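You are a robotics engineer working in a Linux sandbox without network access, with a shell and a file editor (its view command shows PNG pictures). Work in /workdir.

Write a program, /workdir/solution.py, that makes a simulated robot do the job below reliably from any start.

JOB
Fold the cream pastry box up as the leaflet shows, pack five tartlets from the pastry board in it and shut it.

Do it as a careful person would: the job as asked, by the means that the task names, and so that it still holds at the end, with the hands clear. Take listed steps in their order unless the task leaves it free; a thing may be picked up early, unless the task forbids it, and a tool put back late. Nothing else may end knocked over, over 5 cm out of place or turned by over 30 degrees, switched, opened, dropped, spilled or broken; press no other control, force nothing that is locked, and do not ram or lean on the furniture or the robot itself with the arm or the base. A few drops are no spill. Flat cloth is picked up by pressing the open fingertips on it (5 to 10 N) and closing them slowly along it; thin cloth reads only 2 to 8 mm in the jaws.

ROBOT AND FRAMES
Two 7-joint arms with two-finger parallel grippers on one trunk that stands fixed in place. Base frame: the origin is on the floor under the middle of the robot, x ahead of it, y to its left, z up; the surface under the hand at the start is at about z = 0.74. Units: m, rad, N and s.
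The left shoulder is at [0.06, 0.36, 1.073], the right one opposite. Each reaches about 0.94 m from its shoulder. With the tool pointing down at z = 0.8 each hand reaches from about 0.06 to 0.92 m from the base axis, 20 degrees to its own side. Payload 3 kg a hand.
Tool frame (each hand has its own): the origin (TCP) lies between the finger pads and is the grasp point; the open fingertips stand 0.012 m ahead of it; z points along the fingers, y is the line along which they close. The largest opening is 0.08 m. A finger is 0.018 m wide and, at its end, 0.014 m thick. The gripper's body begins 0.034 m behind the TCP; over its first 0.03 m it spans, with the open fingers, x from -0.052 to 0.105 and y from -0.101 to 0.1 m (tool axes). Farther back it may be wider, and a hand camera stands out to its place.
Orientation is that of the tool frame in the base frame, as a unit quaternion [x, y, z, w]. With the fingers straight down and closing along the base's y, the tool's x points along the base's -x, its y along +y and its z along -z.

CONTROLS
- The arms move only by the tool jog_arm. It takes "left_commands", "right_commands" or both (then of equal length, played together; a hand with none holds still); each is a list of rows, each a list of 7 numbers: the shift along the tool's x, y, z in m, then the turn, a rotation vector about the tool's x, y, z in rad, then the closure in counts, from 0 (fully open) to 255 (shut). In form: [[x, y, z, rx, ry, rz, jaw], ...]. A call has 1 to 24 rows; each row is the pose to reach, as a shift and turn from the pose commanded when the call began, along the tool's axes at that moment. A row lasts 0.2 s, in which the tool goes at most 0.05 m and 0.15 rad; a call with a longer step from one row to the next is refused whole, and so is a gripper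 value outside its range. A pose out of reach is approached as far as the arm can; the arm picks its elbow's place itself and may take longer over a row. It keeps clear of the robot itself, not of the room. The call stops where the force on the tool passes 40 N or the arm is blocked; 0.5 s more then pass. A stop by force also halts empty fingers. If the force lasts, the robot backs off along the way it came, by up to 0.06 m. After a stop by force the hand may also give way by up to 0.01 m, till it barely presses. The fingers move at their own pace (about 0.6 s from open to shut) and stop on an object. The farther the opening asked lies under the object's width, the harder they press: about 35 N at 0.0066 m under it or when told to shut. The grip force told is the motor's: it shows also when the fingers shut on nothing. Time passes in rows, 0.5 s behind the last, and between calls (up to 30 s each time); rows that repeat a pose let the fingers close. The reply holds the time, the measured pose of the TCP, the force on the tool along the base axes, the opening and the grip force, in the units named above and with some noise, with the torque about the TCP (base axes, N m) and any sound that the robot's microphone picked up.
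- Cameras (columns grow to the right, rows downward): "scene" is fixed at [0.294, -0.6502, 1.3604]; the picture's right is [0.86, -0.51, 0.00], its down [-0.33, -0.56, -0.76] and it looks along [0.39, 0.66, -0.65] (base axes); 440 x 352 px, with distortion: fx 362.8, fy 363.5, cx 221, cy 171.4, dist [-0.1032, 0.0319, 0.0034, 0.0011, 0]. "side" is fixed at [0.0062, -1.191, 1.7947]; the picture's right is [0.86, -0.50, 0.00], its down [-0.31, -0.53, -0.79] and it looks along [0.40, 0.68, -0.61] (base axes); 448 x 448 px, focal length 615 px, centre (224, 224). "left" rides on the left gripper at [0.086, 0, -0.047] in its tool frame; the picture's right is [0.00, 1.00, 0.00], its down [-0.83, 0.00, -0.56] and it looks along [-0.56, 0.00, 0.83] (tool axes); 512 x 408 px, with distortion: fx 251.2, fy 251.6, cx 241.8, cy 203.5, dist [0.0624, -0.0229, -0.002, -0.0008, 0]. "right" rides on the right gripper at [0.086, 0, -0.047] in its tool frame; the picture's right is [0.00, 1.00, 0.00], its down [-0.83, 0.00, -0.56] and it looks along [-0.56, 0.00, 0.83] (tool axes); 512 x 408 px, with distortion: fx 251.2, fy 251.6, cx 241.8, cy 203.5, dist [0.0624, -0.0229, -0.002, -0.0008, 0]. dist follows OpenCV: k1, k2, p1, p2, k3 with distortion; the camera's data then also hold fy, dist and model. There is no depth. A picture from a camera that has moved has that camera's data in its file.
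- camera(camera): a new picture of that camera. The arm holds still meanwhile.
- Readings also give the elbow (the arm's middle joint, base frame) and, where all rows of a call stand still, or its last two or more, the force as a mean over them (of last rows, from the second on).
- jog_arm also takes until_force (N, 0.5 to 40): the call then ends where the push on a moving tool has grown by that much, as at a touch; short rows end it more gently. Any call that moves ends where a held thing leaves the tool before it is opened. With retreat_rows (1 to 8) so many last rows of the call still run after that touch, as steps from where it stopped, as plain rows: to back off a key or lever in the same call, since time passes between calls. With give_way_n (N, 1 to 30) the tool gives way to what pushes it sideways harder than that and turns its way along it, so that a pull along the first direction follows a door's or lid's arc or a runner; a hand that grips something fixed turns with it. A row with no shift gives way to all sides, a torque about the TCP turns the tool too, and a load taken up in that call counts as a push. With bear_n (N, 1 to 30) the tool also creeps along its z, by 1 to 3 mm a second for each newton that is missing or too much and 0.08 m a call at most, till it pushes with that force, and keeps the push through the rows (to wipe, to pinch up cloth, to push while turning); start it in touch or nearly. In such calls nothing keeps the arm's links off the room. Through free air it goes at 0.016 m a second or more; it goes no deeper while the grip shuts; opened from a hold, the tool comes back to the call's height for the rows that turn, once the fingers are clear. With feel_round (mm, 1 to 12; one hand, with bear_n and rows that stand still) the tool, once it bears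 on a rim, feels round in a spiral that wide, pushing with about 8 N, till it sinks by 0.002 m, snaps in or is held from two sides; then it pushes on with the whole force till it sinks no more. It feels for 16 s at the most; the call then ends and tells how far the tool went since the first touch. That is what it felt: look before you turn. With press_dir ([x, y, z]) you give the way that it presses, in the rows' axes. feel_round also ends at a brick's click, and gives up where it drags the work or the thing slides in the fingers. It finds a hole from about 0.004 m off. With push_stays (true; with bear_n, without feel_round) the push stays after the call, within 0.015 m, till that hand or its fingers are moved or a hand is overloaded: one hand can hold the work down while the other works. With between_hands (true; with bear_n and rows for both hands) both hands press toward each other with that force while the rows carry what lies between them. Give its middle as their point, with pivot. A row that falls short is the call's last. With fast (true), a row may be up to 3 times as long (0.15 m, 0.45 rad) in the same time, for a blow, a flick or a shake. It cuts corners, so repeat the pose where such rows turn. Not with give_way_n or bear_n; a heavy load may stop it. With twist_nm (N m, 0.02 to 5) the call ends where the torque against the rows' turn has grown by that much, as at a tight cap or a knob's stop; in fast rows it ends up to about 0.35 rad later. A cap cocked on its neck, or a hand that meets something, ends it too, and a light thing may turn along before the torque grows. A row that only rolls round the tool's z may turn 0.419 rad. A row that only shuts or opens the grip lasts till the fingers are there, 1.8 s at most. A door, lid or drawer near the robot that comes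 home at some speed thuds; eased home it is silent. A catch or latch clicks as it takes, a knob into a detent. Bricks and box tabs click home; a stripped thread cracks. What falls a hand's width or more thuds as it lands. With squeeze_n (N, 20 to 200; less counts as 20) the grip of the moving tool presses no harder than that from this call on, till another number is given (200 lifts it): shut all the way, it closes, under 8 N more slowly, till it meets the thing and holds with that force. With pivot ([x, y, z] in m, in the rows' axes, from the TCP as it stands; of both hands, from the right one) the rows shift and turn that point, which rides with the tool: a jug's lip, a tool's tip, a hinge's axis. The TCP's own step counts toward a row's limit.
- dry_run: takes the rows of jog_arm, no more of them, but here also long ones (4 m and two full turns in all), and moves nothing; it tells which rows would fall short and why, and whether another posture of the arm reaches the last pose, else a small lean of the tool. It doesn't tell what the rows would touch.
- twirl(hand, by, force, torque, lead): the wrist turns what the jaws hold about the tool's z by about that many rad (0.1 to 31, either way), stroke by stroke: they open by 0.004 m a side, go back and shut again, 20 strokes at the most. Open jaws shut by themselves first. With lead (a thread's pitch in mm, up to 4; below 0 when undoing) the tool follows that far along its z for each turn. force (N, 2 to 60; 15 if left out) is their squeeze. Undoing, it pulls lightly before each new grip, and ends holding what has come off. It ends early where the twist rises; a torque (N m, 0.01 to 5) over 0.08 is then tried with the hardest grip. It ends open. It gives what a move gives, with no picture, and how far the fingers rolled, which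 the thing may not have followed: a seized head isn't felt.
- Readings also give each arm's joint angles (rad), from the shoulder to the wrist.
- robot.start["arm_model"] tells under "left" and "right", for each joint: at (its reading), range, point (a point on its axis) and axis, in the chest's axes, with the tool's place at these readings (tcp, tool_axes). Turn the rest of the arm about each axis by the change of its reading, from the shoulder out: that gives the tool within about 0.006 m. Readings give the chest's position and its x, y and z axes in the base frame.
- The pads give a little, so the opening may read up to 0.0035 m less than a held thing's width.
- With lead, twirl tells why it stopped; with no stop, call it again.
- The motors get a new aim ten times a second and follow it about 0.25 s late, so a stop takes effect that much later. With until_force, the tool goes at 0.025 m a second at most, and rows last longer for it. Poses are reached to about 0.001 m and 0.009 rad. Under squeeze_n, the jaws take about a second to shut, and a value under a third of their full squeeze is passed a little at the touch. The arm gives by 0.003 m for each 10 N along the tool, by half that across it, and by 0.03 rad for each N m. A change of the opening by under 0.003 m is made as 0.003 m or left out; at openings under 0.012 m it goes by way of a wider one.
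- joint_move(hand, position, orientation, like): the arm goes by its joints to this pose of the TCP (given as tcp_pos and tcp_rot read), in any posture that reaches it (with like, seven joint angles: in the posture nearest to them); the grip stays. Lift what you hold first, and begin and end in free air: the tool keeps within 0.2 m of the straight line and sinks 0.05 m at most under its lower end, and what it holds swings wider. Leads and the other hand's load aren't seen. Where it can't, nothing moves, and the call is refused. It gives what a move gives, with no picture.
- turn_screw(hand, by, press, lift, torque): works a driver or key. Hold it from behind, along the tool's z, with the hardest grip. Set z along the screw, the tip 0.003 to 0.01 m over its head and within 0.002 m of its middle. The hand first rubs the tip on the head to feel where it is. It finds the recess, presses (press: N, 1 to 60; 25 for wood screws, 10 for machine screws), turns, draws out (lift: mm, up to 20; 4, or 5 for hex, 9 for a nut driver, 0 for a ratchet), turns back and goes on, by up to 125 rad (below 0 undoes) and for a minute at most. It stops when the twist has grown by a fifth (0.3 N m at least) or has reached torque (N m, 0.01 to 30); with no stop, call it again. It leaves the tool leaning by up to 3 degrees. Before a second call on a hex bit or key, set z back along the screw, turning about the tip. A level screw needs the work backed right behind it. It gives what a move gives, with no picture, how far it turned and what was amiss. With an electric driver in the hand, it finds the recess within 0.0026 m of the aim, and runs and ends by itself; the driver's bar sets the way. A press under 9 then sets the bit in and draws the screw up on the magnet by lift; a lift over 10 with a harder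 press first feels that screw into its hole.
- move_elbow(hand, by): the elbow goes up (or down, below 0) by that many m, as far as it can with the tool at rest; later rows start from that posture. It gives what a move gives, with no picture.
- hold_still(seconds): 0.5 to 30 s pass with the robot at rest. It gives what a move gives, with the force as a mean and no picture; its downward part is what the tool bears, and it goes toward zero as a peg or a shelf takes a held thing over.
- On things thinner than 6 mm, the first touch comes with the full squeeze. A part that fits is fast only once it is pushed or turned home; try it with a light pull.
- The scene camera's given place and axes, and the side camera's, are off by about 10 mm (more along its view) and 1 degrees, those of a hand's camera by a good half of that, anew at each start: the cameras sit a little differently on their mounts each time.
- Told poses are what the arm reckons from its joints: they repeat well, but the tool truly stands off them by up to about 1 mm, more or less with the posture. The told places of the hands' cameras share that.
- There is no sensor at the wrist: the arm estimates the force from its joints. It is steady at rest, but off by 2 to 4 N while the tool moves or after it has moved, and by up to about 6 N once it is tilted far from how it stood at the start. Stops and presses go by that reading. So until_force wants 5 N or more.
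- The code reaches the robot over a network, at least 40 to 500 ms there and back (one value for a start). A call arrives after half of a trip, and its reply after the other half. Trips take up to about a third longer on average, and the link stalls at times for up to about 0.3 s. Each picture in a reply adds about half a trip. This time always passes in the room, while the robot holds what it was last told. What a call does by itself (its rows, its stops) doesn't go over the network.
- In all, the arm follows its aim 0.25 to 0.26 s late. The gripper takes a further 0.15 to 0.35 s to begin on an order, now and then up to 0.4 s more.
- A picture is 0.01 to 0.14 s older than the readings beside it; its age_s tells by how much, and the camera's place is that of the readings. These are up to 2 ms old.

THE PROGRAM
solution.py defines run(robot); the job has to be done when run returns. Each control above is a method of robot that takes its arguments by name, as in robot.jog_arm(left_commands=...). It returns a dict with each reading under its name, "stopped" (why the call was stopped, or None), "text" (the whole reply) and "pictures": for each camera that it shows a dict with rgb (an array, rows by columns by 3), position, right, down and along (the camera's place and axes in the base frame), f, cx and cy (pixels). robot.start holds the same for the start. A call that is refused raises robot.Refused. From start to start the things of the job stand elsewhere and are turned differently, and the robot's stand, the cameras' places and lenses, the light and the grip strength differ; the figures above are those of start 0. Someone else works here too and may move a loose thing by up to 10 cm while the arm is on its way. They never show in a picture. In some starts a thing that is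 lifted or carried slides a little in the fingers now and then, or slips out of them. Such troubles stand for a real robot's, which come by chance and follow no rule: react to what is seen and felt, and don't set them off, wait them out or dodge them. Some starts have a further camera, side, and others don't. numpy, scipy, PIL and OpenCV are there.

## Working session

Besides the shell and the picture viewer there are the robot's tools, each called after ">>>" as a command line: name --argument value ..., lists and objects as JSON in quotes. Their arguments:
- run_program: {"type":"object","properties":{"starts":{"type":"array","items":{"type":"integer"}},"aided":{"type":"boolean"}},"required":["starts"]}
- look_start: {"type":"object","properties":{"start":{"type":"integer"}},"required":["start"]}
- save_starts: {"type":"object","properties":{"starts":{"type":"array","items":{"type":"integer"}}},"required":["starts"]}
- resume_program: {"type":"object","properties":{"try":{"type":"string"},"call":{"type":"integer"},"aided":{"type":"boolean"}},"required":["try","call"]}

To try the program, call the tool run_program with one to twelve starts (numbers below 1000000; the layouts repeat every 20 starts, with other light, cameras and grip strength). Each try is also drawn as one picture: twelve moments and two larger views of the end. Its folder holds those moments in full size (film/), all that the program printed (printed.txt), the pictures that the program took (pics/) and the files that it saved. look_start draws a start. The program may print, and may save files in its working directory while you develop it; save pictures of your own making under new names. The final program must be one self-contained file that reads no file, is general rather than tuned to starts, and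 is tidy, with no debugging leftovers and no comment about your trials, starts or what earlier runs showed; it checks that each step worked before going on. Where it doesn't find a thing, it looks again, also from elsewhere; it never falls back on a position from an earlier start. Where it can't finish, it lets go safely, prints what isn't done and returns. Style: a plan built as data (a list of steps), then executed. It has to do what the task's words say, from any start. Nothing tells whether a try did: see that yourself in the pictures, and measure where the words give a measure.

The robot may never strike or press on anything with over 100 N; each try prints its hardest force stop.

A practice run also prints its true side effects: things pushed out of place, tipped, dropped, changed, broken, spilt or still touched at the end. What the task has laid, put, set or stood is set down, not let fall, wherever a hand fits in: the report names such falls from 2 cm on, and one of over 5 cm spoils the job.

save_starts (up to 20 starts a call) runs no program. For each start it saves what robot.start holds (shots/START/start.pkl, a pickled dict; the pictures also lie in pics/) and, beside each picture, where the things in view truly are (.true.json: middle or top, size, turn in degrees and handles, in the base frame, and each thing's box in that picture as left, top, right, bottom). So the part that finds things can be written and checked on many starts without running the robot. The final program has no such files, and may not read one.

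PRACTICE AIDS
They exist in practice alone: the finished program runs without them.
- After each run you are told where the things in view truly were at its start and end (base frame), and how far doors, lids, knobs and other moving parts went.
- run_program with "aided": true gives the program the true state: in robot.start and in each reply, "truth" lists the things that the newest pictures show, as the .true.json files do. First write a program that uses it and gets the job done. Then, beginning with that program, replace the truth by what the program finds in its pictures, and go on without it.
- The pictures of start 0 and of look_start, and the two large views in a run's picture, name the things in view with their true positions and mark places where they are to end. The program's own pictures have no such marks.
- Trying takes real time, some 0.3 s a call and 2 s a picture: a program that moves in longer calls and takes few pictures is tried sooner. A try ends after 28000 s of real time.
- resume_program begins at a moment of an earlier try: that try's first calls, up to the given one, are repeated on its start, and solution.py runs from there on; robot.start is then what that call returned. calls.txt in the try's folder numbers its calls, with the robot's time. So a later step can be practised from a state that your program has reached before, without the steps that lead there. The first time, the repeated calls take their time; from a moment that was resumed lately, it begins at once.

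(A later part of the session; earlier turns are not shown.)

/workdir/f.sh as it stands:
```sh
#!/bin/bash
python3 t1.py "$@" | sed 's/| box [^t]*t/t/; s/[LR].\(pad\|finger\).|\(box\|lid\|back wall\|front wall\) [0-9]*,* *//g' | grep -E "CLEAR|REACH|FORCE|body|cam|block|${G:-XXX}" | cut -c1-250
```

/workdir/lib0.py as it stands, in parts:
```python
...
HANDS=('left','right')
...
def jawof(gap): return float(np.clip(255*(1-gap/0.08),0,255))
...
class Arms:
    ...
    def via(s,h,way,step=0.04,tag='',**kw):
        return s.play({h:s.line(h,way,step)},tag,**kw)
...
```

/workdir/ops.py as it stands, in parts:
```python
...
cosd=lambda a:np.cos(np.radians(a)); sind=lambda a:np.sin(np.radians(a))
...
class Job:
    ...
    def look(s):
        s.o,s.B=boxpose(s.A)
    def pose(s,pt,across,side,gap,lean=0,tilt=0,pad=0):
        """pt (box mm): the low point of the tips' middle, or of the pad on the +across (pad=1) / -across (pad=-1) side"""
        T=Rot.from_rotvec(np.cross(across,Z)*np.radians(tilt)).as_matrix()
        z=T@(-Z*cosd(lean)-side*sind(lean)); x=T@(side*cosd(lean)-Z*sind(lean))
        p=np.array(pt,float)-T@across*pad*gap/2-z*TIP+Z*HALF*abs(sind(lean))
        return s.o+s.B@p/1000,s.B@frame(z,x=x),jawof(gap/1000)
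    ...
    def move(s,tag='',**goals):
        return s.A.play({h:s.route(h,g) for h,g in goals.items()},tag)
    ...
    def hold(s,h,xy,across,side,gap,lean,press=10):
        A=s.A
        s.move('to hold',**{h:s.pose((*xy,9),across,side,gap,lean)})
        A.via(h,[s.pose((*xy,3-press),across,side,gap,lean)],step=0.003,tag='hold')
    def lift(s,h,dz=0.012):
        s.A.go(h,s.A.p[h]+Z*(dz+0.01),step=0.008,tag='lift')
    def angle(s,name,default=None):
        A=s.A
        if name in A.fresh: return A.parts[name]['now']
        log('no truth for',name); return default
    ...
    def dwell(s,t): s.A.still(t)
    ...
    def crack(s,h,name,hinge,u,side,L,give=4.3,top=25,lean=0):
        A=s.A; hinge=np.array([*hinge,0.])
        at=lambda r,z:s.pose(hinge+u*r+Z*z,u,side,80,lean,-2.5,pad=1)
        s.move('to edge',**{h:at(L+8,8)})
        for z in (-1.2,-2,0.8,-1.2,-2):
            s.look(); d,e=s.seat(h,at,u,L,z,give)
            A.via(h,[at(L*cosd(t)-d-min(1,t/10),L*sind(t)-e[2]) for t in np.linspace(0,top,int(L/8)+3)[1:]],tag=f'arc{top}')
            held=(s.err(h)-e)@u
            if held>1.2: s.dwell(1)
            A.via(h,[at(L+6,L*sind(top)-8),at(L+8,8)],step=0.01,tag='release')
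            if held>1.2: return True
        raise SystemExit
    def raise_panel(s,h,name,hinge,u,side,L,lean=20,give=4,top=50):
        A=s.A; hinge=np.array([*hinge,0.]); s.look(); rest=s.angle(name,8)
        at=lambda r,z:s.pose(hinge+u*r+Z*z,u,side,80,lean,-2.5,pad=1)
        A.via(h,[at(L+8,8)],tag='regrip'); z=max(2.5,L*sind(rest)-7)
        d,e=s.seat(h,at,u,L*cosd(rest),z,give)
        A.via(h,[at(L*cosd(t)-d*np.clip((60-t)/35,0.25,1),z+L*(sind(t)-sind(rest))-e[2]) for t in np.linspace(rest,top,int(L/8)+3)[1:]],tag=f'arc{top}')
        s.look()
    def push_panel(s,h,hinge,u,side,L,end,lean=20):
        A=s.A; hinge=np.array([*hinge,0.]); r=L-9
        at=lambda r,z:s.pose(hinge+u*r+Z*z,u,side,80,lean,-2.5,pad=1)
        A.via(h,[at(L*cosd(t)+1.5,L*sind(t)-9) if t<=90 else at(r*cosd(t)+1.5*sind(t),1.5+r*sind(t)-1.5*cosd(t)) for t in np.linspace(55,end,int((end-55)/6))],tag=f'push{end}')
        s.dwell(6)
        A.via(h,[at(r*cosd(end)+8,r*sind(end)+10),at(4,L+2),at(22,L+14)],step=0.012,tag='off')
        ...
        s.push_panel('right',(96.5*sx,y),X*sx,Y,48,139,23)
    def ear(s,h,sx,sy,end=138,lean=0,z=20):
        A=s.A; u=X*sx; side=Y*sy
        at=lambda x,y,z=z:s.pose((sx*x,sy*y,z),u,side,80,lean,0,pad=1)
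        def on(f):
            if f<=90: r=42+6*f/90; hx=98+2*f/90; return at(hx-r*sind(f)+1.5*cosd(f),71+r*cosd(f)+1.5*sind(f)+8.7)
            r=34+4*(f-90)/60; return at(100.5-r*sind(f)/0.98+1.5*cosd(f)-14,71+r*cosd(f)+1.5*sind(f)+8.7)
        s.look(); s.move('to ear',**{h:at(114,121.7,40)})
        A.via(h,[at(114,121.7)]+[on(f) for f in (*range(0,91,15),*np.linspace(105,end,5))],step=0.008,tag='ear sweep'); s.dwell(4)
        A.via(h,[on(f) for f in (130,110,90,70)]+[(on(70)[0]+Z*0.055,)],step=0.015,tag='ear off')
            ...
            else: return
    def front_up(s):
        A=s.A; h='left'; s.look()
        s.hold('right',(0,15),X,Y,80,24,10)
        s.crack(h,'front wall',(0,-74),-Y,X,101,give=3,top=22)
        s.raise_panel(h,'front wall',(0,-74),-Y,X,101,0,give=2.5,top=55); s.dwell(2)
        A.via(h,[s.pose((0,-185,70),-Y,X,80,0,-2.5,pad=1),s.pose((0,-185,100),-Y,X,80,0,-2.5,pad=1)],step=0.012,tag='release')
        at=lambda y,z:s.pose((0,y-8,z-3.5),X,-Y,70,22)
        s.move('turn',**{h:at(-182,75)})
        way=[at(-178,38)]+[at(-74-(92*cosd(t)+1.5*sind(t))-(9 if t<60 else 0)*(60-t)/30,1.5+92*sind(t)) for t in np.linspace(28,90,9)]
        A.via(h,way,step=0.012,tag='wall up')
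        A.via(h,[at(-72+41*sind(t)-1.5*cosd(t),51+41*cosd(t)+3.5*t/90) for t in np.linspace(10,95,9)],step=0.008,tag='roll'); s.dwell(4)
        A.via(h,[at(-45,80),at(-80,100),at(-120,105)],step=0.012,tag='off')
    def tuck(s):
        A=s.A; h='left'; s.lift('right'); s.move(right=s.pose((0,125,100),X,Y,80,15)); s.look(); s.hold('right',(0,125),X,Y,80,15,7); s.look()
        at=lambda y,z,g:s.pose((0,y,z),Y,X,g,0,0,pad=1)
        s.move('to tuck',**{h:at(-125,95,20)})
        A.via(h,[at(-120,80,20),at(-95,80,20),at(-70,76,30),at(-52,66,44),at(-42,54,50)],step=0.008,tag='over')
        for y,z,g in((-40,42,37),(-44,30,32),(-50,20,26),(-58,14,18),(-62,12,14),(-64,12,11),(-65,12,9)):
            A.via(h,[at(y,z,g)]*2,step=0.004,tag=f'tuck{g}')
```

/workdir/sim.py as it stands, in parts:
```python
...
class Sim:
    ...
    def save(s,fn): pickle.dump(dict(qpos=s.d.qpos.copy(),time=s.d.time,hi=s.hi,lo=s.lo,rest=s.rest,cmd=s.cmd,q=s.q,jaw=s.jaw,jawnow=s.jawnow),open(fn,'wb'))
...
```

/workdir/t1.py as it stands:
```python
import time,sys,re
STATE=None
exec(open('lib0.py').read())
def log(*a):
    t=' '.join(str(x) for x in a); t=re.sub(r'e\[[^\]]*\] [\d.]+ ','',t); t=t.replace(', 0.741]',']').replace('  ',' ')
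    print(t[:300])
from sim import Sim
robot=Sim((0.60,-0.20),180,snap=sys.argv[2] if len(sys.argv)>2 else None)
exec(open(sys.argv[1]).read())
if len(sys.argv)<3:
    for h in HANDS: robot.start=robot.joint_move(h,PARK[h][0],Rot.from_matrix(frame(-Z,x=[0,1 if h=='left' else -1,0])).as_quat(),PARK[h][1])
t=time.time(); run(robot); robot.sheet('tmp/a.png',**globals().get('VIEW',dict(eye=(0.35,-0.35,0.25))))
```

```bash
cd /workdir && python3 - <<'E'
s=open('t1.py').read()
s=s.replace("t=time.time();","STATE=dict(t=robot.start['time_s'],p={h:robot.cmd[h][0] for h in HANDS},R={h:robot.cmd[h][1] for h in HANDS},jaw={h:jawof(2*robot.jaw[h]) for h in HANDS})\nt=time.time();")
open('t1.py','w').write(s)
s=open('ops.py').read()
a=s.index('    def push_panel('); b=s.index('    def ear(')
s=s[:a]+'''    def push_panel(s,h,hinge,u,side,L,start,end,lean=20):
        A=s.A; hinge=np.array([*hinge,0.]); r=L-9; s.look()
        at=lambda r,z:s.pose(hinge+u*r+Z*z,u,side,80,lean,-2.5,pad=1)
        s.move('to push',**{h:at(L+4,L*sind(start)+4)})
        A.via(h,[at(L+3,L*sind(start)-11)]+[at(L*cosd(t)+1.5-max(0,60-t)/10,L*sind(t)-9) if t<=90 else at(r*cosd(t)+1.5*sind(t),1.5+r*sind(t)-1.5*cosd(t)) for t in np.linspace(start,end,int((end-start)/6))],step=0.008,tag=f'push{end}')
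        s.dwell(6)
        A.via(h,[at(r*cosd(end)+8,r*sind(end)+10),at(4,L+2),at(22,L+14)],step=0.012,tag='off')
    def sides(s):
        A=s.A; s.look(); s.hold('left',(0,-40),X,-Y,80,22,12)
        for sx in (1,-1):
            n='right side' if sx>0 else 'left side'
            s.crack('right',n,(96.5*sx,22),X*sx,Y,48,lean=3)
            s.raise_panel('right',n,(96.5*sx,22),X*sx,Y,48,10,top=72); s.dwell(3)
            A.via(h:='right',[(A.p[h]+s.B@X*sx*0.03,),(A.p[h]+s.B@X*sx*0.03+Z*0.03,)],step=0.012,tag='release')
        s.move(right=s.pose((0,60,120),X,Y,80,20)); s.lift('left'); s.look(); s.hold('left',(0,-108),X,-Y,80,20,10)
        for sx in (-1,1): s.push_panel('right',(96.5*sx,-20),X*sx,Y,48,36,139,20)
'''+s[b:]
s=s.replace("-Y,X,101,give=3,top=22)","-Y,X,101,give=2.8,top=38)").replace("give=2.5,top=55","give=2.5,top=62")
s=s.replace("at(L*cosd(t)-d-min(1,t/10),L*sind(t)-e[2])","at(L*cosd(t)-d-min(1,t/10)+max(0,t-25)/8,L*sind(t)-e[2])")
open('ops.py','w').write(s)
E
cat > e.py <<'E'
exec(open('ops.py').read())
def run(robot):
    J=Job(robot); A=J.A
    J.sides()
    J.ear('right',1,1); J.ear('right',-1,1)
    J.move(left=J.pose((0,-150,120),X,-Y,80,0),right=J.pose((0,135,120),X,Y,80,10)); J.look()
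    J.hold('right',(0,110),X,Y,80,15,press=7)
    J.ear('left',1,-1,132); J.ear('left',-1,-1,132,lean=8)
    J.lift('right'); J.move(right=J.pose((0,15,100),X,Y,80,24),left=J.pose((0,-160,120),-Y,X,80,0))
    if hasattr(robot,'save'): robot.save('tmp/ears.pkl')
E
cat > e2.py <<'E'
exec(open('ops.py').read())
VIEW=dict(eye=(0.45,-0.05,0.12),at=(0,-0.07,0.05))
def run(robot):
    J=Job(robot); A=J.A
    J.front_up()
    if hasattr(robot,'save'): robot.save('tmp/frontup.pkl')
    J.tuck()
E
G="off|arc7" ./f.sh e.py; G=. ./f.sh e2.py tmp/ears.pkl | grep -vE "still|hold" | sed 's/ [LR]BE=[0-9]*//g'
```

```text
[17.4] arc72 r: F[-4.1 -0.2 1. ] g80.4 t0 RS=73 {R.pada|right side 11}
[33.7] arc72 r: F[ 4.1 -0.2 1. ] g80.4 t0 LS=73 RS=39 {R.padb|left side 11}
[51.6] off r: F[-0. 0. -0.] g80.0 t0 LS=78 RS=39 WT=1 {R.padb|left side 4, }
[60.9] off r: F[ 0. -0. -0.] g80.0 t0 LS=78 RS=78 WT=1 {R.pada|right side 4, }
[71.2] ear off r: F[ 0. -0. -0.] g80.0 t0 LS=78 RBE=82 RS=79 WT=1 {R.fingera|right back ear 1, }
[81.4] ear off r: F[-0. -0. -0.] g80.0 t0 LBE=82 LS=79 RBE=81 RS=79 WT=1 {R.fingerb|left back ear 1, }
[95.8] ear off l: F[ 0. 0. -0.] g80.0 t0 LBE=82 LS=79 RBE=81 RFE=79 RS=79 {L.fingerb|right front ear 1, }
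[105.9] ear off l: F[-0. 0. -0.] g80.0 t0 LBE=82 LFE=77 LS=79 RBE=81 RFE=79 RS=79 {L.fingera|left front ear 1, L.fingerb|right front ear 0}
state restored
[114.8] to edge l: F[ 0. -0. 0.] g80.0 t0 LFE=77 LS=79 RFE=79 RS=79 {}
[116.7] in l: F[0. 7.8 5.6] g80.7 t0 LFE=77 LS=79 RFE=79 RS=79 {L.fingera|table 6, L.pada|inner wall 8}
[120.0] arc38 l: F[0. 5. 0.9] g80.5 t0 FW=30 IW=7 LFE=77 LS=79 RFE=79 RS=79 WT=8 {L.pada|inner wall 10}
[123.3] release l: F[-0. -0. 0.] g80.0 t0 FW=11 LFE=77 LS=79 RFE=79 RS=79 {}
[124.0] regrip l: F[-0. 0. -0.] g80.0 t0 FW=11 LFE=77 LS=79 RFE=79 RS=79 {}
[126.3] in l: F[0. 4.1 0.8] g80.4 t0 FW=12 LFE=77 LS=79 RFE=79 RS=79 {L.pada|inner wall 5}
[127.0] in+ l: F[0. 6.7 1.2] g80.6 t0 FW=12 LFE=77 LS=79 RFE=79 RS=79 {L.pada|inner wall 8}
[130.3] arc62 l: F[ 0.  2. -1.4] g80.2 t0 FW=56 IW=5 LFE=80 LS=77 RFE=80 RS=78 WT=6 {L.pada|inner wall 9}
[133.6] release l: F[-0. 0. -0.] g80.0 t0 FW=28 LFE=77 LS=79 RFE=79 RS=79 {L.pada|inner wall 3}
[136.9] turn l: F[0. 0. 0.] g70.0 t0 FW=28 LFE=77 LS=79 RFE=79 RS=79 {}
[141.8] wall up l: F[0. 2.5 1.5] g70.0 t0 FW=84 IW=6 LFE=88 LS=76 RFE=88 RS=77 WT=7 {L.fingera|inner wall 2, L.fingerb|inner wall 2, L.pada|inner wall 1, L.padb|inner wall 1}
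[144.3] roll l: F[ 0.  0.9 18.4] g70.0 t0 FW=88 IW=43 LFE=98 LS=83 RFE=98 RS=83 WT=50 {L.pada|inner wall 9, L.padb|inner wall 9, L.fingera|inner wall 4, L.fingerb|inner wall 4, R.body|right side 12, R.body|left side 12}
[148.0] off l: F[-0. -0. -0.] g70.0 t0 FW=51 IW=20 LFE=79 LS=78 RFE=79 RS=79 WT=32 {R.body|right side 5, R.body|left side 5, L.pada|inner wall 138, L.padb|inner wall 134, L.fingera|inner wall 1, L.fingerb|inner wall 1}
[149.1] lift r: F[ 0. -0. -0.] g80.0 t0 FW=51 IW=20 LFE=79 LS=78 RFE=79 RS=79 WT=32 {}
[151.0] r: F[-0. -0. 0.] g80.0 t0 FW=51 IW=20 LFE=79 LS=78 RFE=79 RS=79 WT=32 {}
[157.3] to tuck l: F[0. 0. 0.] g20.0 t0 FW=51 IW=20 LFE=79 LS=78 RFE=79 RS=79 WT=32 {}
[160.4] over l: F[0. 1.7 3.8] g49.7 t0 FW=89 IW=36 LFE=95 LS=84 RFE=95 RS=84 WT=55 {L.fingerb|inner wall 4}
[161.9] tuck37 l: F[0. 2.1 7.9] g36.6 t0 FW=90 IW=39 LFE=95 LS=87 RFE=95 RS=87 WT=68 {L.fingerb|inner wall 5, L.padb|inner wall 8, }
[163.4] tuck32 l: F[-0.  1.5 21.7] g32.9 t0 FW=88 IW=39 LFE=91 LS=89 RFE=91 RS=89 WT=82 {L.padb|inner wall 8, }
[164.7] tuck26 l: F[-0.  1.3 45.7] g29.8 t0 BW=-1 FW=86 IW=43 LFE=90 LS=89 lid=1 RFE=90 RS=89 WT=84 left FORCE 46 row 2 left FORCE 46 row 3 {L.padb|inner wall 9, }
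[165.8] tuck18 l: F[-0.  0.1 60.4] g23.6 t1 BW=-3 FW=86 IW=56 LFE=90 LS=89 lid=2 RFE=90 RS=89 WT=82 left FORCE 53 row 0 ..3.. left FORCE 53 row 0 left FORCE 60 row 2 {L.padb|inner wall 13, }
[166.7] tuck14 l: F[-0. -1.2 65.4] g20.6 t1 BW=-3 FW=86 IW=67 LFE=90 LS=89 lid=3 RFE=90 RS=89 WT=78 left FORCE 65 row 0 left FORCE 65 row 1 {L.padb|inner wall 16, }
[167.6] tuck11 l: F[-0. -0.3 65.6] g18.4 t1 BW=-3 FW=86 IW=75 LFE=90 LS=90 lid=2 RFE=90 RS=90 WT=75 left FORCE 65 row 0 left FORCE 65 row 1 {L.padb|inner wall 16, }
[168.5] tuck9 l: F[-0.  0.8 65.7] g16.7 t1 BW=-3 FW=87 IW=80 LFE=90 LS=90 lid=2 RFE=90 RS=90 WT=75 left FORCE 66 row 0 left FORCE 66 row 1 {L.padb|inner wall 17, }
```

```bash
cd /workdir && python3 - <<'E'
s=open('ops.py').read()
s=s.replace("def raise_panel(s,h,name,hinge,u,side,L,lean=20,give=4,top=50):","def raise_panel(s,h,name,hinge,u,side,L,lean=20,give=4,top=50,gap=80):")
s=s.replace("""rest=s.angle(name,8)
        at=lambda r,z:s.pose(hinge+u*r+Z*z,u,side,80,lean,-2.5,pad=1)""","""rest=s.angle(name,8)
        at=lambda r,z:s.pose(hinge+u*r+Z*z,u,side,gap,lean,-2.5,pad=1)""")
a=s.index('    def front_up(')
s=s[:a]+'''    def front_up(s):
        A=s.A; h='left'; s.look()
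        s.hold('right',(0,36),X,Y,80,2,10)
        s.crack(h,'front wall',(0,-74),-Y,X,101,give=2.8,top=36)
        s.raise_panel(h,'front wall',(0,-74),-Y,X,101,0,give=2.5,top=54,gap=40); s.dwell(3)
        A.via(h,[s.pose((0,-185,66),-Y,X,40,0,-2.5,pad=1),s.pose((0,-185,90),-Y,X,40,0,-2.5,pad=1)],step=0.012,tag='release')
        at=lambda y,z,l=22:s.pose((0,y-8.7*cosd(l),z-17*sind(l)),X,-Y,40,l)
        s.move('turn',**{h:at(-182,75)})
        way=[at(-178,36)]+[at(-74-(92*cosd(t)+1.5*sind(t))-(6 if t<60 else 0)*(60-t)/30,1.5+92*sind(t),22+max(0,t-50)/4) for t in np.linspace(23,90,9)]
        A.via(h,way,step=0.012,tag='wall up')
        A.via(h,[at(-72+41*sind(t)-1.5*cosd(t)+t/8,52+41*cosd(t)+t/6,32) for t in np.linspace(10,90,9)],step=0.008,tag='roll'); s.dwell(4)
        A.via(h,[at(-40,100,32),at(-80,115,32),at(-120,115)],step=0.012,tag='off')
    def tuck(s):
        A=s.A; h='left'; s.lift('right'); s.move(right=s.pose((0,125,100),X,Y,80,15)); s.look(); s.hold('right',(0,125),X,Y,80,15,7); s.look()
        at=lambda y,z,yo:s.pose((0,y,z),Y,X,y-yo,0,0,pad=1)
        s.move('to tuck',**{h:at(-135,100,-145)})
        A.via(h,[at(-130,80,-140),at(-95,82,-115),at(-70,78,-100),at(-52,66,-96),at(-42,54,-92)],step=0.008,tag='over')
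        for w in((-40,42,-86),(-42,32,-80),(-47,22,-77),(-54,14,-76),(-60,12,-76),(-64,12,-75.5),(-66,12,-75)):
            A.via(h,[at(*w)]*2,step=0.004,tag=f'tuck{w}')
'''
open('ops.py','w').write(s)
E
sed -i 's/right=J.pose((0,15,100),X,Y,80,24),left/right=J.pose((0,36,100),X,Y,80,2),left/' e.py
sed -i 's/\\|front wall\\)/\\)/' f.sh
G=. ./f.sh e2.py tmp/ears.pkl | grep -vE "still|hold" | sed 's/ [LR]BE=[0-9]*//g'
```

```text
state restored
[115.2] to edge l: F[ 0. -0. 0.] g80.0 t0 LFE=77 LS=79 RFE=79 RS=79 {}
[117.1] in l: F[0. 7.7 5.6] g80.7 t0 LFE=77 LS=79 RFE=79 RS=79 CLEAR 7 hand block {L.fingera|table 6, L.pada|inner wall 8}
[120.4] arc36 l: F[0. 5.2 0.8] g80.5 t0 FW=28 IW=7 LFE=77 LS=79 RFE=79 RS=79 WT=8 CLEAR 8 hand block ..3.. CLEAR 4 hand l7 CLEAR 4 hand l7 {L.pada|inner wall 9}
[123.5] release l: F[-0. -0. 0.] g80.0 t0 FW=10 LFE=77 LS=79 RFE=79 RS=79 {}
[124.2] regrip l: F[-0. -0.7 0.7] g40.1 t0 FW=6 IW=-1 LFE=77 LS=79 RFE=79 RS=79 WT=-1 {L.padb|inner wall 1}
[126.3] in l: F[0. 7.7 1.4] g41.5 t0 FW=9 LFE=77 LS=79 RFE=79 RS=79 {L.padb|inner wall 1, L.pada|inner wall 7}
[127.0] in+ l: F[0. 5. 1.1] g41.2 t0 FW=8 LFE=77 LS=79 RFE=79 RS=79 {L.pada|inner wall 7, L.padb|inner wall 1}
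[130.3] arc54 l: F[0. 4.3 1.7] g40.8 t0 FW=46 IW=7 LFE=77 LS=78 RFE=79 RS=79 WT=8 CLEAR 7 hand l7 CLEAR 3 hand l7 {L.pada|inner wall 7}
[133.4] release l: F[-0. 0. -0.] g40.0 t0 FW=22 LFE=77 LS=79 RFE=79 RS=79 {L.pada|inner wall 2}
[136.7] turn l: F[0. 0. 0.] g40.0 t0 FW=22 LFE=77 LS=79 RFE=79 RS=79 {}
[141.4] wall up l: F[0. 2.6 2.2] g40.0 t0 FW=84 IW=6 LFE=88 LS=76 RFE=88 RS=77 WT=7 {L.pada|inner wall 2, L.padb|inner wall 2, L.fingera|inner wall 3, L.fingerb|inner wall 3}
[144.1] roll l: F[0. 8.2 7.3] g40.0 t0 FW=92 IW=20 LFE=108 LS=81 RFE=108 RS=81 WT=56 CLEAR 5 fing block ..3.. CLEAR -3 fing block CLEAR -3 fing block {L.pada|inner wall 6, L.padb|inner wall 6, L.f
[148.0] off l: F[-0. -0. -0.] g40.0 t0 FW=52 IW=6 LFE=79 LS=78 RFE=79 RS=79 WT=30 CLEAR 4 fing block {L.pada|inner wall 32, L.padb|inner wall 35, L.fingera|inner wall 1, L.fingerb|inner wall 1}
[149.1] lift r: F[ 0. -0. -0.] g80.0 t0 FW=52 IW=6 LFE=79 LS=78 RFE=79 RS=79 WT=30 {}
[151.0] r: F[-0. -0. 0.] g80.0 t0 FW=52 IW=6 LFE=79 LS=78 RFE=79 RS=79 WT=30 {}
[157.1] to tuck l: F[0. 0. 0.] g10.0 t0 FW=52 IW=6 LFE=79 LS=78 RFE=79 RS=79 WT=30 {}
[160.6] over l: F[0. 3.2 6. ] g49.4 t0 FW=91 IW=26 LFE=104 LS=84 RFE=104 RS=84 WT=60 {L.fingerb|inner wall 9}
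[162.1] tuck(-40, 42, -86) l: F[0. 4.8 8.5] g45.1 t0 FW=90 IW=24 LFE=95 LS=89 RFE=94 RS=89 WT=81 {L.fingerb|inner wall 6, L.padb|inner wall 10}
[163.4] tuck(-42, 32, -80) l: F[ 0.  1.7 10.1] g37.7 t0 FW=90 IW=28 LFE=90 LS=90 RFE=90 RS=90 WT=93 {L.padb|inner wall 9, }
[164.7] tuck(-47, 22, -77) l: F[-0. -1.3 8.8] g30.3 t0 FW=88 IW=48 LFE=90 LS=90 RFE=90 RS=90 WT=94 {L.padb|inner wall 9, }
[166.0] tuck(-54, 14, -76) l: F[ 0. -0.9 9.7] g23.3 t0 FW=88 IW=65 LFE=90 LS=90 RFE=90 RS=90 WT=93 {L.pada|front wall 13, L.padb|inner wall 8, }
[166.9] tuck(-60, 12, -76) l: F[-0. -3.5 11.5] g19.3 t0 FW=88 IW=73 LFE=90 LS=90 RFE=90 RS=90 WT=92 {L.pada|front wall 9, L.padb|inner wall 12, }
[167.8] tuck(-64, 12, -75.5) l: F[-0. -5. 10.9] g17.0 t0 FW=88 IW=83 LFE=90 LS=90 RFE=90 RS=90 WT=86 {L.pada|front wall 14, L.padb|inner wall 19, }
[168.7] tuck(-66, 12, -75) l: F[-0. -4.5 10.2] g14.9 t0 FW=88 IW=90 LFE=90 LS=89 RFE=90 RS=89 WT=82 {L.pada|front wall 15, L.padb|inner wall 20, }
```

```bash
cd /workdir && ls && cat lib0.py
```

```text
clr.py
e.py
e2.py
f.sh
kin.py
lib0.py
mk.py
ops.py
pics
runs
shots
show.sh
sim.py
solution.py
start0
state.txt
t1.py
tmp
tools.py
import numpy as np, json, time
from scipy.spatial.transform import Rotation as Rot
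from PIL import Image
np.set_printoptions(suppress=True,linewidth=160)
HANDS=('left','right')
def log(*a):
    with open('log.txt','a') as f: print(*a,file=f)
def unit(v):
    v=np.array(v,float); return v/np.linalg.norm(v)
def frame(z,y=None,x=None):
    z=unit(z)
    if y is not None:
        x=unit(np.cross(y,z))
    else:
        x=np.array(x,float); x=unit(x-z*(x@z))
    return np.column_stack([x,np.cross(z,x),z])
def rz(d): return Rot.from_euler('z',d,degrees=True).as_matrix()
def ry(d): return Rot.from_euler('y',d,degrees=True).as_matrix()
def rx(d): return Rot.from_euler('x',d,degrees=True).as_matrix()
def jawof(gap): return float(np.clip(255*(1-gap/0.08),0,255))
CAMP=np.array([0.086,0,-0.047]); CAMR=np.array([[0,1,0],[-0.828,0,-0.561],[-0.561,0,0.828]]).T
def campose(pos,target,right):
    z=unit(np.array(target)-pos); x=np.array(right,float); x=unit(x-z*(x@z)); C=np.column_stack([x,np.cross(z,x),z])
    R=Rot.from_matrix(C@CAMR.T).as_matrix()
    return np.array(pos)-R@CAMP,R
class Arms:
    def __init__(s,robot):
        s.r=robot; s.last=robot.start; s.p={}; s.R={}; s.jaw={}; s.parts={}; s.n=0
        for h in HANDS:
            s.sync(h); s.jaw[h]=jawof(robot.start[h+'_finger_gap'])
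        s.note(robot.start)
        if STATE and abs(STATE['t']-robot.start['time_s'])<0.11:
            for h in HANDS: s.p[h]=np.array(STATE['p'][h]); s.R[h]=np.array(STATE['R'][h]); s.jaw[h]=STATE['jaw'][h]
            log('state restored')
    def keep(s):
        with open('state.txt','a') as f: print(json.dumps(dict(t=s.last['time_s'],p={h:s.p[h].tolist() for h in HANDS},R={h:s.R[h].tolist() for h in HANDS},jaw=s.jaw,q={h:s.last[h+'_joint angles'] for h in HANDS})),file=f)
    def note(s,r):
        s.fresh=[]
        for t in r.get('truth') or []:
            n=t['name'].replace('cream pastry box','').strip() or 'box'
            s.parts[n]=t; s.fresh.append(n)
    def angles(s):
        b=s.parts['box']
        sh=lambda n:''.join(w[0] for w in n.split()).upper() if ' ' in n else n
        return f"box {b['centre']} {b['yaw']} t{b['tilt']} "+' '.join(f"{sh(n)}={s.parts[n]['now']:.0f}" for n in sorted(s.fresh) if abs(s.parts[n].get('now',0))>0.6)
    def sync(s,h):
        s.p[h]=np.array(s.last[h+'_tcp_pos']); s.R[h]=Rot.from_quat(s.last[h+'_tcp_rot']).as_matrix()
    def cam(s,c):
        r=s.r.camera(camera=c); s.note(r); return r['pictures'][c]
    def play(s,paths,tag='',**kw):
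        """paths: hand -> list of (p,R,jaw)"""
        n=max(len(v) for v in paths.values())
        paths={h:list(v)+[v[-1]]*(n-len(v)) for h,v in paths.items()}
        for k in range(0,n,24):
            args={h+'_commands':[[float(a) for a in (*(s.R[h].T@(q-s.p[h])),*Rot.from_matrix(s.R[h].T@Q).as_rotvec(),j)] for q,Q,j in v[k:k+24]] for h,v in paths.items()}
            s.last=s.r.jog_arm(**args,**kw); s.note(s.last); s.n+=1
            for h,v in paths.items(): s.p[h],s.R[h],s.jaw[h]=v[k:k+24][-1]
            extra=[l for l in s.last['text'].split('\n') if not l.startswith(('time_s','left_','right_','chest','left joints','right joints'))]
            msg=f"[{s.last['time_s']:.1f}] {tag} "
            for h in paths:
                e=(np.array(s.last[h+'_tcp_pos'])-s.p[h])*1000
                er=np.degrees(Rot.from_matrix(s.R[h].T@Rot.from_quat(s.last[h+'_tcp_rot']).as_matrix()).magnitude())
                msg+=f"{h[0]}: e{np.round(e,1)} {er:.1f} F{np.array(s.last[h+'_ft_force'])} g{s.last[h+'_finger_gap']*1000:.1f} "
            log(msg,'|',s.angles() if s.fresh else '',*[e.split(';')[0] for e in extra if 'so far' not in e])
            if s.last['stopped'] or any('short' in l or 'reach' in l for l in extra):
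                for h in paths: s.sync(h)
                s.keep(); break
            s.keep()
        return s.last
    def line(s,h,way,step=0.04,rstep=0.14):
        out=[]; p0,R0,j0=s.p[h],s.R[h],s.jaw[h]
        for w in way:
            p=np.array(w[0],float); R=R0 if len(w)<2 or w[1] is None else w[1]; j=j0 if len(w)<3 else w[2]
            rv=Rot.from_matrix(R0.T@R).as_rotvec()
            n=int(max(1,np.ceil(np.linalg.norm(p-p0)/step),np.ceil(np.linalg.norm(rv)/rstep)))
            out+=[(p0+(p-p0)*i/n,R0@Rot.from_rotvec(rv*i/n).as_matrix(),j) for i in range(1,n+1)]
            p0,R0,j0=p,R,j
        return out
    def go(s,h,p,R=None,jaw=None,step=0.04,tag='',**kw):
        return s.play({h:s.line(h,[(p,R,s.jaw[h] if jaw is None else jaw)],step)},tag,**kw)
    def via(s,h,way,step=0.04,tag='',**kw):
        return s.play({h:s.line(h,way,step)},tag,**kw)
    def still(s,t=0.6,tag=''):
        r=s.r.hold_still(seconds=t); s.note(r); s.last=r; s.keep()
        log(f"[{r['time_s']:.1f}] still {tag}",'L',r.get('left_mean force'),'R',r.get('right_mean force'),s.angles() if s.fresh else '')
        return r
FLAT={'box':(0,0),'right side':(96.5,0),'left side':(-96.5,0),'back wall':(0,74),'front wall':(0,-74),'lid':(0,122),'wall top':(0,-122),'inner wall':(0,-129),'lid flap':(0,260)}
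def boxpose(A):
    """least-squares pose from the true pivots that lie on the table"""
    P=[];Q=[]
    for n,q in FLAT.items():
        if n not in A.fresh: continue
        t=A.parts[n]; p=t.get('pivot',t['centre'])
        if p[2]<0.7435: P.append(p[:2]);Q.append(np.array(q)/1000)
    P=np.array(P);Q=np.array(Q);b=A.parts['box']
    yaw=b['yaw']
    if len(P)>3:
        p=P-P.mean(0);q=Q-Q.mean(0)
        y=np.degrees(np.arctan2((q[:,0]*p[:,1]-q[:,1]*p[:,0]).sum(),(p*q).sum()))
        yaw+=np.clip((y-yaw+180)%360-180,-0.5,0.5)
    B=rz(yaw); o=P.mean(0)-B[:2,:2]@Q.mean(0)
    return np.array([*o,0.74]),B
Z=np.array([0,0,1.])
```

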